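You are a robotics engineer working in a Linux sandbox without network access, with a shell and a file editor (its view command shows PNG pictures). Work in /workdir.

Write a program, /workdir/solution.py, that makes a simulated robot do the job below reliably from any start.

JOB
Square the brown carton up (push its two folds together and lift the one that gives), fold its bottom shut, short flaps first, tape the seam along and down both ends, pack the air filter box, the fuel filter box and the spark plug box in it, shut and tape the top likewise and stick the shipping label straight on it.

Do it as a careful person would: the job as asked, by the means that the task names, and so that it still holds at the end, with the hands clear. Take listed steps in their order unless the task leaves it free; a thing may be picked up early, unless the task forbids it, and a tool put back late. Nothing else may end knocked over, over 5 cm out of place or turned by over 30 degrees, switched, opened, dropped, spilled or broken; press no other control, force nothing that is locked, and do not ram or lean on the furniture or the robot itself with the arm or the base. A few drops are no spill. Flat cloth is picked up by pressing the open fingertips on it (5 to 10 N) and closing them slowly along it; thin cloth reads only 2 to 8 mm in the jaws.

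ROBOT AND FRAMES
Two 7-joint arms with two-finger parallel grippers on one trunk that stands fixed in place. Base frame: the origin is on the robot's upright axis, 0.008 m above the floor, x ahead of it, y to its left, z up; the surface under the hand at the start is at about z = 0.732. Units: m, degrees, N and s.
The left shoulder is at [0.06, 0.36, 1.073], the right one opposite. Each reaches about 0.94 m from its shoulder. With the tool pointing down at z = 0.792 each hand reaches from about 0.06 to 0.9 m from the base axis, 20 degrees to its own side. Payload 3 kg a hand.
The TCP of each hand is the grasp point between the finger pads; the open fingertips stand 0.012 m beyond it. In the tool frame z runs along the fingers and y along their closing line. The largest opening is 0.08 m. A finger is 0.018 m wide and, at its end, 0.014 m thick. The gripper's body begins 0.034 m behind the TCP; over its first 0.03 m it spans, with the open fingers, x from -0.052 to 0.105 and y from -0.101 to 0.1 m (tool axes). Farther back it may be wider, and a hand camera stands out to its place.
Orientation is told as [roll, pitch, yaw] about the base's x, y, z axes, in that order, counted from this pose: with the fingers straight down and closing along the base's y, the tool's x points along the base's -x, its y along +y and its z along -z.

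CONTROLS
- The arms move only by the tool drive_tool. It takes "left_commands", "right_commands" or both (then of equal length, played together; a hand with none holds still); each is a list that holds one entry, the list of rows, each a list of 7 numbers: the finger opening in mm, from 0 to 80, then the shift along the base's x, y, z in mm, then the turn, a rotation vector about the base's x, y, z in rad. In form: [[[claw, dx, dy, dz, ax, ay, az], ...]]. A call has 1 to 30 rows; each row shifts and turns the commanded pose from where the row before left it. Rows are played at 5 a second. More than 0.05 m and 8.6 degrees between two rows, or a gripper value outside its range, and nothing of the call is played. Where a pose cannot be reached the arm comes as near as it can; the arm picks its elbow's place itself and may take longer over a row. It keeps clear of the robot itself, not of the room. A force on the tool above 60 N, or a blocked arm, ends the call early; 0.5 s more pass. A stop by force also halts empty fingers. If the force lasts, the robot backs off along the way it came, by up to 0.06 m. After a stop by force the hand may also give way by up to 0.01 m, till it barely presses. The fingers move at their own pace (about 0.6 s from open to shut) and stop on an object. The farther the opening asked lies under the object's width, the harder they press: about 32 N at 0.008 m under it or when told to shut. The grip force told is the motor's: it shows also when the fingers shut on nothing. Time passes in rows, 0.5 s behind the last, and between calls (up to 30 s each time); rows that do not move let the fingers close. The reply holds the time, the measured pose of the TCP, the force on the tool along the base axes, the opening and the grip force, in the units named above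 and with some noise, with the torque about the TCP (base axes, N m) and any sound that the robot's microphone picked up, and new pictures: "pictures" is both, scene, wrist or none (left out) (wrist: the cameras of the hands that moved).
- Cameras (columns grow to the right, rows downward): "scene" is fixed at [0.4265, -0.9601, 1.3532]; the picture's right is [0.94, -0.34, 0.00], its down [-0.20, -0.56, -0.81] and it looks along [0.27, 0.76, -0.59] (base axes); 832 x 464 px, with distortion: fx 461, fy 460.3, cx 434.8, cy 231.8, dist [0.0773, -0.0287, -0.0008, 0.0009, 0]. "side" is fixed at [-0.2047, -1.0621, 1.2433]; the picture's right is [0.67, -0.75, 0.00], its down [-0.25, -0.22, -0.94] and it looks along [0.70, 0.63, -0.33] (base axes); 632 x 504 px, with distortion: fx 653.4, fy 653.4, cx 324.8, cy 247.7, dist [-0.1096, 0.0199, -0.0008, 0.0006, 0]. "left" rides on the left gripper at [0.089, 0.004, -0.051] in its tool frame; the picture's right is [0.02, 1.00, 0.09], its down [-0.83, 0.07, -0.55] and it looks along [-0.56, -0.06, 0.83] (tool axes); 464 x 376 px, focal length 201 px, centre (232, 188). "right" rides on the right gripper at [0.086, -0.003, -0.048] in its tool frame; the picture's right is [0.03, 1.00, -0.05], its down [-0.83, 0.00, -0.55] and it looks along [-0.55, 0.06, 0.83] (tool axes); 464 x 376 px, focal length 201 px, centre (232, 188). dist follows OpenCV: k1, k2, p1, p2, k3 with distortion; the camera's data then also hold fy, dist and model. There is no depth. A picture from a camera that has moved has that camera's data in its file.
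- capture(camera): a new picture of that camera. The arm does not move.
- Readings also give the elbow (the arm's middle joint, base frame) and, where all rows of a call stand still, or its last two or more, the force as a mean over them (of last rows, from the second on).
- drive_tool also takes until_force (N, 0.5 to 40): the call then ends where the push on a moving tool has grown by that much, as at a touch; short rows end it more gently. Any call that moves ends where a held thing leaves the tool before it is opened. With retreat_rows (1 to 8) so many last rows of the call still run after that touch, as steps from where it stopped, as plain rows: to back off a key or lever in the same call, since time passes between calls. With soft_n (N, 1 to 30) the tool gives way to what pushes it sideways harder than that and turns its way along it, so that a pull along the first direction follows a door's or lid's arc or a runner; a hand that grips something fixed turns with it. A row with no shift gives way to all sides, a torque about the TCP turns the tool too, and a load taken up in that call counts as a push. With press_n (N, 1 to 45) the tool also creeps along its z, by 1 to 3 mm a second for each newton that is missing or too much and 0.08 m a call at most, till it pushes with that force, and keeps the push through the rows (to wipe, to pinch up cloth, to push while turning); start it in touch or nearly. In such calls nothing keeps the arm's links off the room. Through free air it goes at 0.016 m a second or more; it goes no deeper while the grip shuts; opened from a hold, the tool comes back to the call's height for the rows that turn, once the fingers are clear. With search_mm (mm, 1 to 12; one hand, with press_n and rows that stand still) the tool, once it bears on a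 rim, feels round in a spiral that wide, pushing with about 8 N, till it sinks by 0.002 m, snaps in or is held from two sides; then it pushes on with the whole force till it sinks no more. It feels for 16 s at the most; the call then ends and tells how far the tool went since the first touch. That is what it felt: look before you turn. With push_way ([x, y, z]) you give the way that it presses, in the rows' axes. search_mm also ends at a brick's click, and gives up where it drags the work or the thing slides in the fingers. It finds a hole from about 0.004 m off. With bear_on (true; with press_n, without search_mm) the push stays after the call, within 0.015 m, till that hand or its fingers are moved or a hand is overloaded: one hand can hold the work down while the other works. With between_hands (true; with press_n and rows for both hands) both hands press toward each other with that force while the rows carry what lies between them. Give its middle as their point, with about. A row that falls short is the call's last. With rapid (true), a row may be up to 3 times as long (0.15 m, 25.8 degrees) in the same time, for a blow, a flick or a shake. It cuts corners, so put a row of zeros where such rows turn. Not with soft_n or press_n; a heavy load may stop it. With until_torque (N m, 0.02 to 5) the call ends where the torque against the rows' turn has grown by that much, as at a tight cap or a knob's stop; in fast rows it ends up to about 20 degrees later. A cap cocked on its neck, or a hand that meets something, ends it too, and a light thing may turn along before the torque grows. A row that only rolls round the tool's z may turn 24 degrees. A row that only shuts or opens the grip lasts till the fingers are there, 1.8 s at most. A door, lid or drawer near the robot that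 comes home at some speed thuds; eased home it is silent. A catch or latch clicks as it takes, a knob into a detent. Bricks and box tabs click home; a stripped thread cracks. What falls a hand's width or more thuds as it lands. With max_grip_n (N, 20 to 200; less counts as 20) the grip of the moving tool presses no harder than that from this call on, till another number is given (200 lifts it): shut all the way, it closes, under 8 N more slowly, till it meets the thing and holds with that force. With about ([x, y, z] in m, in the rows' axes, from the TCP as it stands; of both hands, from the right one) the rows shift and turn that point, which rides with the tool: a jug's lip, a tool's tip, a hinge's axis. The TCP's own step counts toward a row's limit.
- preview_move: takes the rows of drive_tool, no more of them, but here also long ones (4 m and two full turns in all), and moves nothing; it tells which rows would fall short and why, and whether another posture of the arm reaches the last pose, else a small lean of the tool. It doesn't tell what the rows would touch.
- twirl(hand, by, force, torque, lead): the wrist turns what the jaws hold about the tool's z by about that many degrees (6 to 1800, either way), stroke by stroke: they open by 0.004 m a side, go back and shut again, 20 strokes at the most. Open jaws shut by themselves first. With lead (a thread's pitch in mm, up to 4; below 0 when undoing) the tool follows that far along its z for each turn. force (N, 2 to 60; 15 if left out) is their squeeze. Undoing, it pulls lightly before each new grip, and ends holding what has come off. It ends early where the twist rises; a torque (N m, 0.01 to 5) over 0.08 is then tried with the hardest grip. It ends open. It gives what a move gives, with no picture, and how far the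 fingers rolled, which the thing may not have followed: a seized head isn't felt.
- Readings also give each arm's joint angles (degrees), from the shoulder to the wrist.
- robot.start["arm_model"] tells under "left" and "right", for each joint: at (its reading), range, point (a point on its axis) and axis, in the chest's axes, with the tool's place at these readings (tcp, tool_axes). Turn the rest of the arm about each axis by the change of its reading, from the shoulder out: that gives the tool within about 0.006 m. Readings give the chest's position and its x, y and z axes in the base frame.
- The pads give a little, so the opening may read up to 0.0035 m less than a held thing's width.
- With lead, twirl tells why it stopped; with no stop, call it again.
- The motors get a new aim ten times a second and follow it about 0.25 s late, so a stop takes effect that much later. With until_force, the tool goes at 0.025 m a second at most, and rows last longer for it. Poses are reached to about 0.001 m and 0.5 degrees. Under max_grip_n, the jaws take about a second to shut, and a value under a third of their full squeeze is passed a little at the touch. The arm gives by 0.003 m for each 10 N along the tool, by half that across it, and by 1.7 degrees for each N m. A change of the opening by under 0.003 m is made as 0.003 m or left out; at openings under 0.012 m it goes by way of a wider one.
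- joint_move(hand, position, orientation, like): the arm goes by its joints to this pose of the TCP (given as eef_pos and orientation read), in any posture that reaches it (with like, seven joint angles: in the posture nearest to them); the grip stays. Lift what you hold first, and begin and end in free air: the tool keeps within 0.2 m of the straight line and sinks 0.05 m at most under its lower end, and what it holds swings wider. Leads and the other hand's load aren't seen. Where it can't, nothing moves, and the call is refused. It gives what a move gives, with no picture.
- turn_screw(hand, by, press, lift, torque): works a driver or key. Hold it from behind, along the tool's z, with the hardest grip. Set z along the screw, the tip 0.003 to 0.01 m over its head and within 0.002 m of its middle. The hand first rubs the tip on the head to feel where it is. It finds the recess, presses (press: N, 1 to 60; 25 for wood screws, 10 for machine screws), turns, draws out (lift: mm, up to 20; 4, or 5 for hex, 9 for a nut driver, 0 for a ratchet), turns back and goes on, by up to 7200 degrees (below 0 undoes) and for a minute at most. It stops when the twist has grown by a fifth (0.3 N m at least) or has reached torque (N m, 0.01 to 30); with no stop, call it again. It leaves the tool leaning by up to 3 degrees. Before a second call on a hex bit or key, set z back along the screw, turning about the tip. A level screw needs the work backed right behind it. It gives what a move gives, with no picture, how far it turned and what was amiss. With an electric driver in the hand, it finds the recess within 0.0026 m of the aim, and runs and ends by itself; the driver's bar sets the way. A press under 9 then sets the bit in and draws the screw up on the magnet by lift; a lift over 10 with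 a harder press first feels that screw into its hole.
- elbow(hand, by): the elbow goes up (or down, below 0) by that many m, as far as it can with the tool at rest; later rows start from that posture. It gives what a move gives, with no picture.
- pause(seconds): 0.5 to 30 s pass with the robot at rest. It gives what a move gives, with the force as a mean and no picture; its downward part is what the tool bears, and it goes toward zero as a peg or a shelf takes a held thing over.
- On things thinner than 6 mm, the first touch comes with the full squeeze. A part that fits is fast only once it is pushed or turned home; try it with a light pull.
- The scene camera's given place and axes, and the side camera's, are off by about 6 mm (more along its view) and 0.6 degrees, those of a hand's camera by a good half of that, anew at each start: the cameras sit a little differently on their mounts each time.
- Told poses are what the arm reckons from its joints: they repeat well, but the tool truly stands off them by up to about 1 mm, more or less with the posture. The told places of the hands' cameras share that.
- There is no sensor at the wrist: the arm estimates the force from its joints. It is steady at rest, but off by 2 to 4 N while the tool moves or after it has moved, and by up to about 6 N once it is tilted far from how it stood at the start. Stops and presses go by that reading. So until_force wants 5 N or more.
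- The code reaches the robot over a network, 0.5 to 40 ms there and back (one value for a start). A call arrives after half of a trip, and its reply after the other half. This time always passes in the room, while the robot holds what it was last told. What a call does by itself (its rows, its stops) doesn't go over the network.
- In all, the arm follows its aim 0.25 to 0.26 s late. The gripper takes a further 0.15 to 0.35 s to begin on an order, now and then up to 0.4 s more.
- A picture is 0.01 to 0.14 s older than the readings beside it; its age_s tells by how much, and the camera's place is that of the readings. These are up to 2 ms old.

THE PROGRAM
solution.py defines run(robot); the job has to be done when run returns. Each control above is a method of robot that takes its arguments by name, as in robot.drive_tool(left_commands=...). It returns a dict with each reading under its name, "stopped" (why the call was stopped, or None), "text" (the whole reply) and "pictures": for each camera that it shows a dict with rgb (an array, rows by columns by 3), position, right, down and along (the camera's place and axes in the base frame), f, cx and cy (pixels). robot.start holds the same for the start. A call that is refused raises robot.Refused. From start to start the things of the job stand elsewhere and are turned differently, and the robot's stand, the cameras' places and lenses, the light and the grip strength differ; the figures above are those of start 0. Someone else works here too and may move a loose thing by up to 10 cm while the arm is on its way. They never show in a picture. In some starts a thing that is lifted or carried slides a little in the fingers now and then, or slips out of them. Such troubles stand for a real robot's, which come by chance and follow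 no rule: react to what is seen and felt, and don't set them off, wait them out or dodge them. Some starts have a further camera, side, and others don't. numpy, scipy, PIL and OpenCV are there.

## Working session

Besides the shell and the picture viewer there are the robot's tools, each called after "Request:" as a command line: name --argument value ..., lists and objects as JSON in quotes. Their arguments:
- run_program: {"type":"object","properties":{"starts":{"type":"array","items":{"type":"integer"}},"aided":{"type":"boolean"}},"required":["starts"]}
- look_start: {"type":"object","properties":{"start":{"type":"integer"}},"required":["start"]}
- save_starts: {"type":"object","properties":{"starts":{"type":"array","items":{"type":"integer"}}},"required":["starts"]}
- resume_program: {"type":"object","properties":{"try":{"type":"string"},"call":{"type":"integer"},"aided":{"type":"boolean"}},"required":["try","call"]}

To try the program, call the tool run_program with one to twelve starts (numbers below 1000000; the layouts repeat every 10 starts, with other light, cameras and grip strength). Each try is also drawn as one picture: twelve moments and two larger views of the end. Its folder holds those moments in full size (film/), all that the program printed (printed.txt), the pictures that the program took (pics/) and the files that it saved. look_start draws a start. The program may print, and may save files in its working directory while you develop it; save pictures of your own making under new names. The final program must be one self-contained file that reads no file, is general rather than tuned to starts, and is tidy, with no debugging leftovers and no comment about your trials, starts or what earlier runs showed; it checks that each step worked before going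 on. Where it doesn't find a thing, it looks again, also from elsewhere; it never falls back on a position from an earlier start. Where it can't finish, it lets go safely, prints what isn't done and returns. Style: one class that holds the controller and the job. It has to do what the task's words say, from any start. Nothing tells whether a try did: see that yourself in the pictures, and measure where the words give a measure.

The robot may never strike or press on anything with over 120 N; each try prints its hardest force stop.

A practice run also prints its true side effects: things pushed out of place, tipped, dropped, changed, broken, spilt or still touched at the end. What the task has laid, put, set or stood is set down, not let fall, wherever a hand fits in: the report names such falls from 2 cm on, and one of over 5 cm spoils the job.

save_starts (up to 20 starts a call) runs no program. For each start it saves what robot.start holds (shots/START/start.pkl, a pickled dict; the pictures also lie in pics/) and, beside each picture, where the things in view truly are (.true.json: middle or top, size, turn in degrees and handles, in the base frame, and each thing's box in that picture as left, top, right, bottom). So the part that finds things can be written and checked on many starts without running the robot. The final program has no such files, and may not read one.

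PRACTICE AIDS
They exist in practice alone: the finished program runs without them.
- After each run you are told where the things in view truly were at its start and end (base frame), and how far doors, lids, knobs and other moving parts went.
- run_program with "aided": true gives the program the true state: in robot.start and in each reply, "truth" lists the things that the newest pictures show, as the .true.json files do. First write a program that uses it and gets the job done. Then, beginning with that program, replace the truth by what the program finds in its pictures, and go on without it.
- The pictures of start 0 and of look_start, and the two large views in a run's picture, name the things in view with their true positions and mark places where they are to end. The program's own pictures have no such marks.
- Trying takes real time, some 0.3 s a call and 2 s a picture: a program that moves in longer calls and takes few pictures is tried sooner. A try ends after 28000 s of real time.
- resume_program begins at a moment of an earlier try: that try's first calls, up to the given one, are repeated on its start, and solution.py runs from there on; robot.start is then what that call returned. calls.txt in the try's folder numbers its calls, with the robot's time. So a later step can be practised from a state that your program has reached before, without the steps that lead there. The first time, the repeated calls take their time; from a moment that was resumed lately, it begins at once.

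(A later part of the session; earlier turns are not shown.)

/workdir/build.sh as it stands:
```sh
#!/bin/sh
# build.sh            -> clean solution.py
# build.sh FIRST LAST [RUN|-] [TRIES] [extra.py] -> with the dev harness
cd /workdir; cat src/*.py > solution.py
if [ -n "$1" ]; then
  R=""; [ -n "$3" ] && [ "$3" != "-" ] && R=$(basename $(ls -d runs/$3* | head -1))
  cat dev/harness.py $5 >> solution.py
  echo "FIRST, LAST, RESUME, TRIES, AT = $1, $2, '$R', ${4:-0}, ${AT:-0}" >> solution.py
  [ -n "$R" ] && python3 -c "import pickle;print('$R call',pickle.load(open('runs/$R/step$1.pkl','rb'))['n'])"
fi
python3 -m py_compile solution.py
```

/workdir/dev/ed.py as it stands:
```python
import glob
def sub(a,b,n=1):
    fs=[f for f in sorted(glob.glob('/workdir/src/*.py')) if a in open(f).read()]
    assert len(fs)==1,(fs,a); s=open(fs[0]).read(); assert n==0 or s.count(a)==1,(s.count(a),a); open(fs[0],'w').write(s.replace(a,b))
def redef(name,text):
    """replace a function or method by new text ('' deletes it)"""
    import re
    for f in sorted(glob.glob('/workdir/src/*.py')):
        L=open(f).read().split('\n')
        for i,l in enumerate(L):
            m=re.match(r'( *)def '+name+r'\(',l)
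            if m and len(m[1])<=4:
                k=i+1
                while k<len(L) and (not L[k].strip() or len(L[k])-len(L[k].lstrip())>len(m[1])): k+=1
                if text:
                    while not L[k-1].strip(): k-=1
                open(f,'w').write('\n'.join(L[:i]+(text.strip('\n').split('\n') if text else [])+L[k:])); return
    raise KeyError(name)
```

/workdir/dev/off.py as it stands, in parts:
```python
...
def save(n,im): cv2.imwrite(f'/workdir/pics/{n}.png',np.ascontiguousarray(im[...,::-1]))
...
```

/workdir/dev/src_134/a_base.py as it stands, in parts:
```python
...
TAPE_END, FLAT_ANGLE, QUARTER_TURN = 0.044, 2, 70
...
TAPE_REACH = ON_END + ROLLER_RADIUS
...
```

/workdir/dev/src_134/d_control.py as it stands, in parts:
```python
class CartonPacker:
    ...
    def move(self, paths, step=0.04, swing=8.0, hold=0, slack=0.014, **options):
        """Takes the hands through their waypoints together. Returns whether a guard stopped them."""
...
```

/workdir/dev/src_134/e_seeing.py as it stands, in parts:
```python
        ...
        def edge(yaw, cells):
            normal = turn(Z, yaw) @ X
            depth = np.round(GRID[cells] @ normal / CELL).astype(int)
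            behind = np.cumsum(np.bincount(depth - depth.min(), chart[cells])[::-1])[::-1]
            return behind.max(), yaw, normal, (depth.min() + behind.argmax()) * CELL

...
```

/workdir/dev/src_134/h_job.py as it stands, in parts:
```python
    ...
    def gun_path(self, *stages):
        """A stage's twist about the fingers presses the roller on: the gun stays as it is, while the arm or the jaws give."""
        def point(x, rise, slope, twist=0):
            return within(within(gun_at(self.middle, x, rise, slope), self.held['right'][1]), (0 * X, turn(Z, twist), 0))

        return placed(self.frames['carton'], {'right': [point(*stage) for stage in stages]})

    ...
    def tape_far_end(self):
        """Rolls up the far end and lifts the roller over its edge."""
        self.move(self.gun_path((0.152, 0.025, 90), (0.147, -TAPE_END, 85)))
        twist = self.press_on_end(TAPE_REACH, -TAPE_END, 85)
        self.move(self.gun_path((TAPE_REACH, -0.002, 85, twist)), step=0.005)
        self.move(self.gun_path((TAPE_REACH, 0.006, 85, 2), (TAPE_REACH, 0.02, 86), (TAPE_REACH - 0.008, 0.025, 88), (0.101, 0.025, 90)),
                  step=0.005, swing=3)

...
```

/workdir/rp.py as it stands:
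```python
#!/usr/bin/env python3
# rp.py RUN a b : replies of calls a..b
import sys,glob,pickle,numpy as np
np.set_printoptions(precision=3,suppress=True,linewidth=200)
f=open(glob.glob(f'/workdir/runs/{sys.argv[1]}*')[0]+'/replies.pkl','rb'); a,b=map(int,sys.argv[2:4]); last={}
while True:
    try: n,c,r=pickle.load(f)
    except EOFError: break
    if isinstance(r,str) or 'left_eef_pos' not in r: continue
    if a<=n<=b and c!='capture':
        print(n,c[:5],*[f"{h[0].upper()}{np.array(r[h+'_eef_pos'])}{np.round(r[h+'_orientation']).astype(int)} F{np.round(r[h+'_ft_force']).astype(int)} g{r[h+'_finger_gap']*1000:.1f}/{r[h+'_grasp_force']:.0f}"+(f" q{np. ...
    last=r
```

View /workdir/pics/o.png

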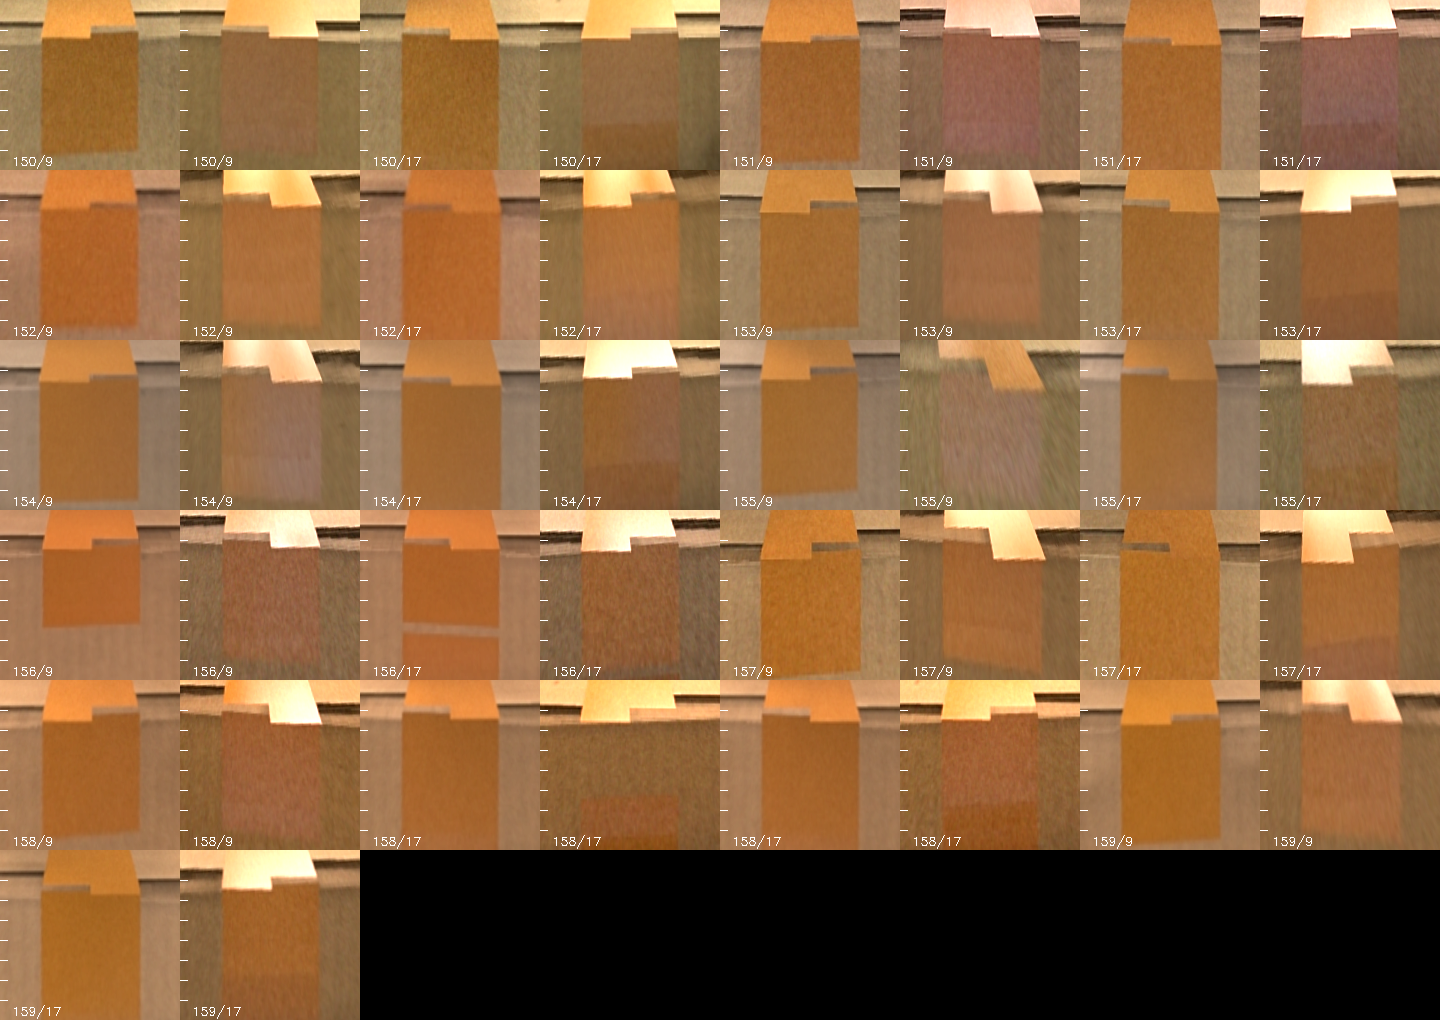

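```bash
cd /workdir && ./tp.py $(ls -d runs/130* runs/134* | xargs -n1 basename) | sed 's/ (10[0-3],[12][0-9],9[01]).*//; s/_start//; s/swing//' | cut -c1-200
```

```text
130140 9 grip 24  -0.2: (146,-44,85)F0,2g0 (126,-44,85)F5,1g0 (124,-44,86)F5,1g1R (122,-43,86)F6,1g3 (119,-42,87)F6,1g5 (118,0,88)F6,2g7R
130140 17 grip 24  0.2: (146,-44,85)F-1,1g0 (126,-43,85)F5,1g0 (125,-43,85)F6,-0g1R (122,-42,86)F6,1g1 (120,-42,87)F6,2g3 (118,1,88)F4,2g5R
130141 9 grip 56  0.3: (146,-43,85)F4,0g1 (126,-44,85)F8,2g1R (126,-44,85)F9,1g1 (124,-0,86)F6,3g1R
130141 17 grip 55  0.3: (147,-45,85)F3,1g1 (127,-45,85)F9,1g1R (127,-44,85)F9,1g1 (125,-1,86)F7,3g1RR
130142 9 grip 55  0.0: (146,-45,85)F-1,2g0 (126,-45,85)F1,1g0R (125,-45,85)F2,0g0 (125,-2,86)F2,2g0R
130142 17 grip 55  0.2: (147,-46,85)F-3,1g0 (126,-46,85)F1,-1g0 (126,-45,85)F5,-0g0R (126,-45,86)F5,1g0 (124,-1,86)F2,4g0RR
130143 9 grip 52  0.7: (146,-43,85)F0,2g0 (125,-44,86)F5,1g0 (124,-44,86)F6,1g0R (125,-43,86)F7,0g0 (123,-0,86)F6,2g0R
130143 17 grip 52  0.5: (146,-42,85)F0,0g0 (125,-41,85)F4,-0g0R (125,-41,85)F6,-0g0 (123,2,86)F4,2g0RR
130144 9 grip 61  0.1: (148,-45,85)F-3,1g-1 (125,-45,86)F-3,-0g-1R (125,-44,86)F-1,1g-1 (124,-2,86)F1,1g-1R
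130144 17 grip 61  -0.0: (148,-45,85)F-2,-0g-1 (125,-45,85)F0,-1g-1R (124,-2,86)F-0,-1g-1R
130145 9 grip 27  0.2: (148,-46,85)F-0,-1g-1 (126,-46,85)F2,-2g-1 (126,-45,86)F3,-2g-1R (125,-46,86)F4,-0g1 (123,-2,87)F3,-0g1R
130145 17 grip 28  -0.1: (146,-46,85)F-1,-0g-1 (126,-45,85)F6,-1g-1R (125,-44,86)F6,-2g1 (122,-1,86)F5,-1g1R
130146 9 grip 51  0.4: (147,-45,85)F-1,3g1 (125,-45,85)F4,3g1 (125,-44,85)F5,4g1R (124,-2,86)F6,4g1R
130146 17 grip 51  0.4: (147,-46,85)F1,4g1 (125,-46,86)F4,4g1R (124,-46,86)F4,4g1 (124,-4,86)F4,3g1RR
130147 9 grip 26  -0.1: (144,-44,85)F-1,1g0 (125,-45,85)F-0,1g0 (124,-45,86)F1,1g1R (121,-44,87)F4,2g4 (118,-44,88)F3,1g5 (117,-2,88)F3,2g6R
130147 17 grip 26  -0.2: (147,-46,85)F-1,1g0 (127,-46,85)F2,2g0 (125,-45,86)F2,3g1R (124,-44,86)F2,2g2 (122,-2,87)F2,2g4R
130148 9 grip 38  0.2: (145,-46,85)F3,-0g0 (125,-46,85)F3,1g0 (125,-45,85)F5,1g0R (123,-46,86)F8,1g0 (122,-2,86)F6,2g0R
130148 17 grip 38  0.1: (146,-48,85)F-0,1g0 (126,-47,85)F6,-0g0R (125,-46,85)F6,-0g0 (125,-4,86)F6,2g0R
130149 9 grip 52  0.8: (145,-45,85)F-0,-1g-1 (125,-44,85)F4,-3g-1 (124,-44,86)F7,-3g2 (123,-0,86)F6,-3g2R
130149 17 grip 51  0.9: (146,-45,85)F-1,-4g-1 (126,-45,85)F3,-4g-1 (126,-44,85)F5,-4g-1R (126,-44,86)F6,-4g-1 (124,-1,86)F5,-2g2R
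134150 9 grip 33  -0.0: (146,-45,85)F1,-2g1 (125,-45,85)F4,-1g1 (125,-45,86)F6,-2g1R (123,-44,86)F7,-1g1 (120,-44,87)F7,-1g3 (118,-2,88)F7,-2g3R
134150 17 grip 32  0.2: (146,-44,85)F2,0g1 (126,-44,85)F5,-2g1R (125,-44,85)F6,-2g1 (124,-1,86)F7,-1g1R
134151 9 grip 57  0.1: (145,-43,85)F2,-2g-1 (125,-43,85)F5,-3g-1 (125,-42,86)F10,-2g-1 (122,2,86)F8,2g-1RR
134151 17 grip 57  0.0: (146,-43,85)F2,-3g-1 (126,-43,85)F5,-2g-1R (126,-42,85)F7,-1g-1 (125,0,86)F6,-0g-1R
134152 9 grip 68  0.0: (146,-47,85)F-1,-4g1 (126,-47,85)F2,-4g1 (126,-47,85)F4,-4g1R (126,-46,86)F6,-4g1 (125,-4,86)F7,-2g1R
134152 17 grip 68  -0.1: (147,-43,85)F-1,-3g1 (126,-45,85)F2,-4g1R (126,-44,85)F4,-5g1 (124,-0,86)F2,-1g1RR
134153 9 grip 45  0.2: (146,-46,85)F2,1g0 (126,-46,85)F6,2g0 (125,-45,86)F7,0g0 (123,-1,86)F8,3g1R
134153 17 grip 45  0.2: (146,-46,85)F2,2g0 (127,-46,85)F6,2g0R (127,-46,85)F8,3g0 (125,-3,85)F7,4g0RR
134154 9 grip 48  0.3: (145,-44,85)F-2,-1g1 (127,-43,85)F4,-0g1R (126,0,85)F5,3g1RR
134154 17 grip 48  0.2: (146,-43,85)F0,-1g1 (128,-43,84)F3,-0g1R (128,-43,85)F5,2g1 (125,1,85)F3,1g1RR
134155 9 grip 33  -0.4: (146,-45,85)F1,-2g0 (126,-45,85)F4,-1g0 (124,-44,86)F6,-2g0R (123,-44,87)F6,-2g3 (122,-1,87)F5,-1g3R
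134155 17 grip 33  0.3: (145,-44,85)F1,-1g0 (126,-44,85)F4,-1g0R (124,-1,86)F4,0g0R
134156 9 grip 22  -10.1: (147,-46,85)F4,-1g1 (126,-45,85)F6,-1g1 (125,-45,86)F7,0g1R (122,-45,87)F7,-0g4 (120,-45,87)F8,-1g4 (119,-2,87)F8,-1g4R
134156 17 grip 22  -9.1: (147,-44,85)F4,1g-2 (127,-44,85)F7,-0g-2 (126,-43,86)F8,-1g-2R (123,-43,86)F9,-0g1 (120,-42,87)F8,-0g4 (116,-0,88)F7,-1g4R
134157 9 grip 30  0.2: (146,-45,85)F2,-1g-1 (127,-44,85)F5,-2g-1R (127,-44,85)F6,-0g-1 (125,-1,85)F6,-1g1R
134157 17 grip 31  -0.2: (147,-44,85)F3,-1g-1 (128,-43,85)F6,-0g-1 (127,-43,85)F9,-0g-1R (125,-42,86)F10,0g1 (124,-42,86)F10,0g3 (121,1,87)F8,4g3RR
134158 9 grip 26  -10.4: (146,-43,85)F0,2g1 (126,-43,85)F4,-0g1 (125,-43,86)F6,1g1R (123,-43,86)F5,1g1 (120,-42,87)F5,1g4 (118,1,88)F5,1g4R
134158 17 grip 26  0.1: (149,-50,85)F1,0g1 (126,-49,85)F3,2g1R (126,-49,85)F4,2g1 (125,-7,86)F4,1g1
134159 9 grip 29  0.1: (146,-45,85)F-0,-3g1 (126,-44,85)F4,0g1R (126,-44,85)F4,-1g1 (124,-1,86)F2,-2g1R
134159 17 grip 29  0.2: (146,-45,85)F0,-2g1 (127,-45,85)F2,-1g1R (125,-45,85)F3,-1g1 (122,-44,86)F2,-1g3 (121,-2,87)F2,0g3R
```

```bash
cd /workdir && ./tp.py $(ls -d runs/134* | xargs -n1 basename) | sed 's/: .*(-13[0-9],-[0-9]*,4[01])/ /; s/_start//; s/swing//; s/(-15.*//' | cut -c1-220; grep -n "STEP 17" -A12 runs/134_start158/log.txt | cut -c1-120 | head -30
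```

```text
134150 9 grip 33  -0.0 F3,-1g1 (-125,-11,40)F-2,-1g1R (-124,-10,39)F-2,-1g1 (-122,-9,38)F-4,-2g1 (-122,-42,38)F-3,-1g1RR (-125,-42,48)F2,-2g1 (-125,-42,54)F2,-2g1S (-160,-46,60)F2,-2g1 (-160,47,60)F1,-3g1
134150 17 grip 32  0.2 F2,-0g1 (-124,-12,40)F-2,-1g1R (-123,-11,39)F-1,-1g1 (-122,-11,39)F-3,-0g2 (-121,-43,38)F-3,-1g2RR (-123,-42,48)F2,-2g2 (-125,-43,54)F-0,-2g2S 
134151 9 grip 57  0.1 F2,1g-1 (-124,-10,40)F0,-1g-1R (-123,-10,39)F-2,-1g-1 (-122,-8,39)F-3,-2g-1 (-122,-41,38)F-1,-1g-1RR (-124,-41,48)F2,-2g-1 (-126,-41,54)F1,-2g-1S (-160,-45,60)F2,-2g-1 
134151 17 grip 57  0.0 F2,-2g-1 (-123,-12,40)F-2,-0g-1R (-123,-12,40)F-3,-2g-1 (-122,-42,39)F-3,-1g-1RR (-122,-42,48)F1,-2g-1 (-126,-43,55)F-2,-3g-1S 
134152 9 grip 68  0.0 F-1,-3g1 (-124,-13,40)F-4,-2g1R (-123,-12,39)F-3,-4g1 (-123,-43,39)F-6,-2g1R (-123,-43,48)F-1,-4g1 (-126,-44,55)F-4,-2g1S (-160,-47,60)F1,-5g1 
134152 17 grip 68  -0.1 F-1,-3g1 (-125,-15,41)F-8,-3g1R (-124,-15,40)F-9,-4g1 (-124,-45,40)F-8,-2g1R (-124,-44,49)F-5,-3g1S 
134153 9 grip 45  0.2 F2,2g0 (-123,-13,40)F-3,3g0R (-122,-12,39)F-4,2g0 (-121,-11,39)F-5,2g1 (-120,-43,39)F-4,4g1RR (-122,-42,48)F1,2g1 (-123,-43,54)F-1,1g1S 
134153 17 grip 45  0.2 F2,2g0 (-122,-15,40)F-3,1g0R (-121,-14,40)F-2,1g0 (-120,-45,40)F-3,3g0RR (-121,-44,48)F-0,2g0S 
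134154 9 grip 48  0.3 F-1,-0g1 (-124,-11,40)F-3,0g1 (-123,-10,39)F-4,0g1R (-122,-10,39)F-4,1g1 (-121,-8,38)F-7,3g1 (-121,-41,38)F-6,1g1RR (-125,-42,48)F-3,0g1 (-125,-42,54)F-1,-1g1 (-126,-43,61)F-2,-0g1S (-161,-46,60)F-1
134154 17 grip 48  0.2 F-0,0g1 (-123,-13,40)F-3,-0g1 (-122,-11,39)F-7,0g1R (-121,-10,38)F-7,2g1 (-121,-43,38)F-5,1g1RR (-124,-43,48)F-2,-1g1 (-124,-43,54)F-3,-2g1S (-160,-47,60)F-1,0g1 
134155 9 grip 33  -0.4 F-0,-1g0 (-124,-12,40)F-5,-1g0R (-123,-11,40)F-5,-1g0 (-123,-10,39)F-6,-1g0 (-122,-42,39)F-5,-1g0RR (-123,-42,48)F-0,-0g0 (-125,-43,55)F-2,-2g0S 
134155 17 grip 33  0.3 F-0,-0g0 (-124,-12,40)F-4,1g0R (-123,-11,39)F-4,-1g0 (-122,-10,39)F-5,-1g0 (-122,-43,39)F-6,1g0RR (-123,-42,48)F0,-1g0 (-125,-43,54)F-2,-0g0S 
134156 9 grip 22  -10.1 F5,0g1 (-124,-9,40)F1,0g1 (-123,-8,39)F-0,1g1 (-121,-6,38)F-1,0g4R (-119,-4,37)F-1,1g8 (-115,-1,35)F0,0g15 (-115,-37,35)F1,2g15R (-125,-40,48)F2,-1g15 (-125,-40,54)F3,-1g15 (-125,-40,60)F3,-0g15 (
134156 17 grip 22  -9.1 F3,0g-2 (-124,-11,40)F0,1g-2 (-122,-10,39)F-0,2g1 (-119,-8,38)F0,0g4 (-116,-4,37)F1,0g8 (-113,-0,35)F-1,0g11 (-109,4,33)F-0,-1g15R (-104,8,31)F-1,-1g21 (-101,12,30)F0,-2g28 (-100,-24,30)F0,2g28R (
134157 9 grip 30  0.2 F2,-1g-1 (-125,-11,40)F-1,-0g-1R (-124,-10,39)F-2,0g-1 (-124,-41,39)F-0,2g1R (-125,-41,48)F3,-2g1 (-126,-42,54)F-0,1g1S (-162,-46,60)F2,-1g1 (-160,-46,60)F3,1g1 (-160,47,60)F4,-0g1
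134157 17 grip 31  -0.2 F3,0g-1 (-125,-12,40)F-1,-2g-1 (-124,-11,39)F-1,-2g1R (-123,-10,39)F-1,-2g1 (-123,-42,39)F-2,2g1RR (-123,-41,48)F3,-1g1S 
134158 9 grip 26  -10.4 F0,1g1 (-125,-11,40)F-3,1g1R (-123,-9,40)F-3,0g4 (-121,-7,39)F-4,-1g7 (-121,-40,38)F-3,1g7RR (-125,-41,48)F-1,-1g4S 
134158 17 grip 26  0.1 F0,2g1 (-124,-13,40)F-5,1g1R (-121,-11,39)F-4,1g4 (-119,-9,38)F-6,1g7 (-119,-42,38)F-4,2g7RR (-122,-42,48)F-0,1g7 (-122,-42,54)F-0,2g7 (-124,-42,60)F-3,1g7S 
134159 9 grip 29  0.1 F-2,0g1 (-122,-13,40)F-4,0g1 (-121,-11,39)F-4,-1g1 (-119,-9,38)F-4,-0g1R (-117,-8,37)F-4,-1g3 (-113,-3,35)F-4,-2g10 (-112,-40,35)F-5,-0g10RR (-124,-43,48)F-0,-0g10 (-122,-43,54)F-1,-2g8 (-123,-44,60
134159 17 grip 29  0.2 F-2,-2g1 (-122,-13,40)F-4,-2g1 (-120,-13,39)F-5,-1g1R (-118,-11,39)F-6,-1g3 (-116,-9,38)F-5,-0g6 (-116,-42,37)F-5,0g6RR (-122,-44,48)F-2,0g6 (-123,-43,54)F-3,-2g3 (-124,-45,61)F-4,-3g3S 
119:STEP 17 taping the top (call 531, t 1123, cpu 41)
120-  [537] gun v[535, 537] [0.86] [ 0.621 -0.75  46.352] [] true at [-1.2  0.6 28.1] yaw -0.4
121-  [539] gun v[539] [0.99] [ 0.62  -0.749 45.971] [] true at [-1.3 -0.7 28.1] yaw 0.0
122-  [547] gun v[547] [0.99] [ 0.62  -0.749 45.846] [] true at [-0.6 -0.7 28.1] yaw 0.2
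123-   [555] elbow F3  ['right hand out of reach, approached as far as the arm can: row 1']
124-  [559] carton v[557, 559] [0.91] [  0.639  -0.114 -16.474] [92.3 53.8 90.7 52.6 90. ] true th 87.9 at [-0.3  0.7 51
125-  [561] grip v[561] [0.89, 0.9, 0.88, 0.89, 0.88, 0.88, 0.88, 0.88, 0.86, 0.86, 0.86, 0.88, 0.42, 0.44, 0.45, 0.43] 
126-  [566] confirm 0.82 2
127-   [573] drive_tool F21  ['heard: snap, rip']
128-   [588] drive_tool F20  ['heard: snap']
129-  [598] gun v[598] [0.94] [ 0.622 -0.749 45.759] [] true at [-0.2 -0.7 28.1] yaw 0.2
130-  [602] carton v[600, 602] [0.89] [  0.639  -0.114 -15.783] [91.6 89.4 90.  91.2 90. ] true th 87.9 at [ 0.   0.9 51
131-tape_seam: the tape does not lie as it should
```

```bash
cd /workdir && python3 - <<'E'
exec(open('dev/ed.py').read())
sub('''        """Rolls up the far end and lifts the roller over its edge."""''','''        """Rolls up the far end, again and harder if the tape is not heard, and lifts the roller over its edge."""''')
sub('''        self.move(self.gun_path((TAPE_REACH, -0.002, 85, twist)), step=0.005)
''','''        for twist in (twist, twist + 2, twist + 4):
            self.heard = ''
            self.move(self.gun_path((TAPE_REACH, -0.002, 85, twist)), step=0.005)
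            if 'rip' in self.heard:
                break
            self.move(self.gun_path(*((TAPE_REACH, -TAPE_END, 85, twist + more) for more in range(3))), step=0.005)
''')
E
AT=566 ./build.sh 17 17 134_start158 1
```

```text
134_start158 call 531
```

Request:
resume_program --try "134_start158" --call 566 --aided true

```text
start 158: the program ran to its end; ended at 1256 s after 38 calls; force stops 0; side effects: none; picture: runs/144_start158/film.png
truly, at the start (base frame, m): brown carton middle [0.662, -0.298, 0.745], turned -69.0 degrees; air filter box middle [0.61, 0.009, 0.763], turned 96.0 degrees; brown carton inside top [0.62, -0.315, 0.822], turned -69.0 degrees; fuel filter box middle [0.884, -0.201, 0.763], turned -73.0 degrees; spark plug box middle [0.716, -0.054, 0.757], turned -37.0 degrees; shipping label middle [0.905, -0.04, 0.819], turned -90.0 degrees; brown carton front bottom flap middle [0.579, -0.331, 0.745], turned to 0.0 degrees (shut 90.0, open 0.0); brown carton left bottom flap middle [0.57, -0.297, 0.752], turned to 0.0 degrees (shut 90.0, open 0.0); brown carton back bottom flap middle [0.634, -0.47, 0.754], turned to 0.0 degrees (shut 90.0, open 0.0); brown carton left wall middle [0.649, -0.266, 0.752], turned to 2.0 degrees (shut 90.0, open 0.0); brown carton right bottom flap middle [0.65, -0.501, 0.748], turned to -0.0 degrees (shut 90.0, open 0.0); brown carton back wall middle [0.716, -0.438, 0.754], turned to 178.0 degrees (shut 90.0, open 0.0); brown carton left top flap middle [0.728, -0.234, 0.752], turned to 0.0 degrees (shut 90.0, open 0.0); brown carton front top flap middle [0.744, -0.266, 0.745], turned to 0.0 degrees (shut 90.0, open 0.0); brown carton back top flap middle [0.799, -0.405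, 0.754], turned to 0.0 degrees (shut 90.0, open 0.0); brown carton right top flap middle [0.808, -0.439, 0.748], turned to -0.0 degrees (shut 90.0, open 0.0)
truly, at the end (base frame, m): brown carton middle [0.62, -0.188, 0.796], turned 164.0 degrees; air filter box middle [0.641, -0.131, 0.766], turned -105.0 degrees; brown carton inside top [0.642, -0.114, 0.751], turned 164.0 degrees; fuel filter box middle [0.651, -0.1, 0.805], turned -106.0 degrees; spark plug box middle [0.583, -0.113, 0.764], turned -105.0 degrees; shipping label middle [0.905, -0.04, 0.819], turned -90.0 degrees; brown carton left top flap middle [0.71, -0.135, 0.842], turned to 90.9 degrees (shut 90.0, open 0.0); brown carton right top flap middle [0.569, -0.092, 0.839], turned to 94.8 degrees (shut 90.0, open 0.0); brown carton back top flap middle [0.648, -0.076, 0.846], turned to 90.4 degrees (shut 90.0, open 0.0); brown carton front top flap middle [0.631, -0.151, 0.846], turned to 90.3 degrees (shut 90.0, open 0.0); brown carton right wall middle [0.532, -0.082, 0.796], turned to 87.9 degrees (shut 90.0, open 0.0); brown carton left wall middle [0.747, -0.145, 0.796], turned to 87.9 degrees (shut 90.0, open 0.0); brown carton back wall middle [0.659, -0.039, 0.796], turned to 92.1 degrees (shut 90.0, open 0.0); brown carton right bottom flap middle [0.569, -0.092, 0.749], turned to 89.7 degrees (shut 90.0, open 0.0); brown carton left bottom flap middle [0.71, -0.135, 0.75], turned to 91.2 degrees (shut 90.0, open 0.0); brown carton back bottom flap middle [0.648, -0.076, 0.745], turned to 90.0 degrees (shut 90.0, open 0.0)
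truly, parts that move: brown carton front bottom flap turns from 90 (shut) to 0 (open) degrees: 0 at the start, -88.1 to 90.5 on the way, 90 at the end; brown carton left bottom flap turns from 90 (shut) to 0 (open) degrees: 0 at the start, 0 to 154.9 on the way, 91.2 at the end; brown carton back bottom flap turns from 90 (shut) to 0 (open) degrees: 0 at the start, -87.9 to 90.4 on the way, 90 at the end; brown carton left wall turns from 90 (shut) to 0 (open) degrees: 2 at the start, 2 to 135 on the way, 87.9 at the end; brown carton right bottom flap turns from 90 (shut) to 0 (open) degrees: -0 at the start, -0 to 147.3 on the way, 89.7 at the end; brown carton back wall turns from 90 (shut) to 0 (open) degrees: 178 at the start, 45 to 178 on the way, 92.1 at the end; brown carton left top flap turns from 90 (shut) to 0 (open) degrees: 0 at the start, -1.6 to 144.4 on the way, 90.9 at the end; brown carton front top flap turns from 90 (shut) to 0 (open) degrees: 0 at the start, -86.8 to 90.4 on the way, 90.3 at the end
```

```bash
cd /workdir && cut -c1-130 runs/144*/log.txt | tail -14; ./rp.py 144_start158 1 14 q | sed 's/q\[[^]]*\]//g' | cut -c1-150; ls runs/144*/pics | tail -3
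```

```text
STEP 17 taping the top (call 531, t 1123, cpu 1)
  [537] gun v[535, 537] [0.86] [ 0.621 -0.75  46.352] [] true at [-1.2  0.6 28.1] yaw -0.4
  [539] gun v[539] [0.99] [ 0.62  -0.749 45.971] [] true at [-1.3 -0.7 28.1] yaw 0.0
  [547] gun v[547] [0.99] [ 0.62  -0.749 45.846] [] true at [-0.6 -0.7 28.1] yaw 0.2
   [555] elbow F3  ['right hand out of reach, approached as far as the arm can: row 1']
  [559] carton v[557, 559] [0.91] [  0.639  -0.114 -16.474] [92.3 53.8 90.7 52.6 90. ] true th 87.9 at [-0.3  0.7 51.9] yaw 0.1 ti
  [561] grip v[561] [0.89, 0.9, 0.88, 0.89, 0.88, 0.88, 0.88, 0.88, 0.86, 0.86, 0.86, 0.88, 0.42, 0.44, 0.45, 0.43] [5.  0.  0.7] 
  [566] confirm 0.82 2
   [590] drive_tool F21  ['heard: snap']
  [600] gun v[600] [0.97] [ 0.622 -0.748 45.623] [] true at [-0.1 -0.8 28.1] yaw 0.4
  [604] carton v[602, 604] [0.9] [  0.64   -0.113 -15.843] [91.7 91.5 90.  89.1 90. ] true th 87.9 at [-0.2 -0.5 51.9] yaw -0.6 ti
END (call 604, t 1256, cpu 4)
656_left.png
658_right.json
658_right.png
```

```bash
cd /workdir && ./rp.py 144_start158 567 578 q | sed 's/q\[[^]]*\]//g' | cut -c1-150; python3 -c "
from PIL import Image
a=[Image.open('runs/144_start158/pics/'+n) for n in('656_left.png','658_right.png')]
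o=Image.new('RGB',(928,376));o.paste(a[0],(0,0));o.paste(a[1],(464,0));o.save('pics/o.png')"
```

```text
567 drive L[ 0.564 -0.093  0.86 ][  0  -1 -16] F[-2  2 21] g78.1/0  R[ 0.795 -0.162  0.984][ 32  81 -75] F[ 0 -1 -4] g22.1/26  
568 drive R[ 0.775 -0.157  0.984][ 33  81 -74] F[ 4 -3 -2] g22.1/26  
569 drive R[ 0.776 -0.157  0.984][ 31  81 -76] F[ 5 -3 -4] g22.1/26   heard: rip
570 drive 
571 drive 
572 drive R[ 0.776 -0.157  1.026][ 21  82 -86] F[ 4 -2 -4] g22.4/26   heard: rip
573 drive R[ 0.766 -0.153  1.05 ][   3   82 -104] F[ 1 -1 -3] g22.1/26  
574 drive R[ 0.767 -0.153  1.043][  -1   82 -107] F[-1 -2 -1] g22.1/26  
575 drive  heard: rip
576 drive R[ 0.706 -0.134  1.038][ -38   80 -144] F[ 1 -1  6] g22.1/26   heard: rip, rip
577 drive L[0.62  0.101 0.91 ][  0   0 -16] F[3 0 1] g80.0/0  
578 drive R[ 0.475 -0.066  0.998][ 84  38 -27] F[ 2 -2  6] g22.1/26   heard: rip, rip, rip
```

View /workdir/pics/o.png

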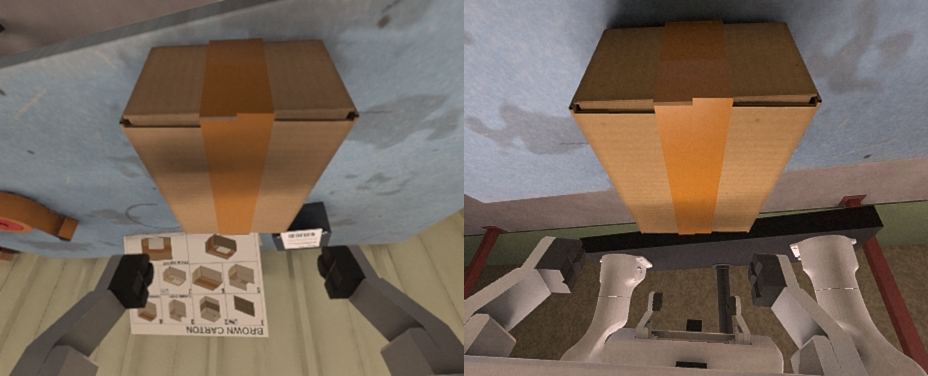

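```bash
cd /workdir; ./build.sh 0 23 - 4; cp -r src dev/src_145
```

```text
(no output)
```

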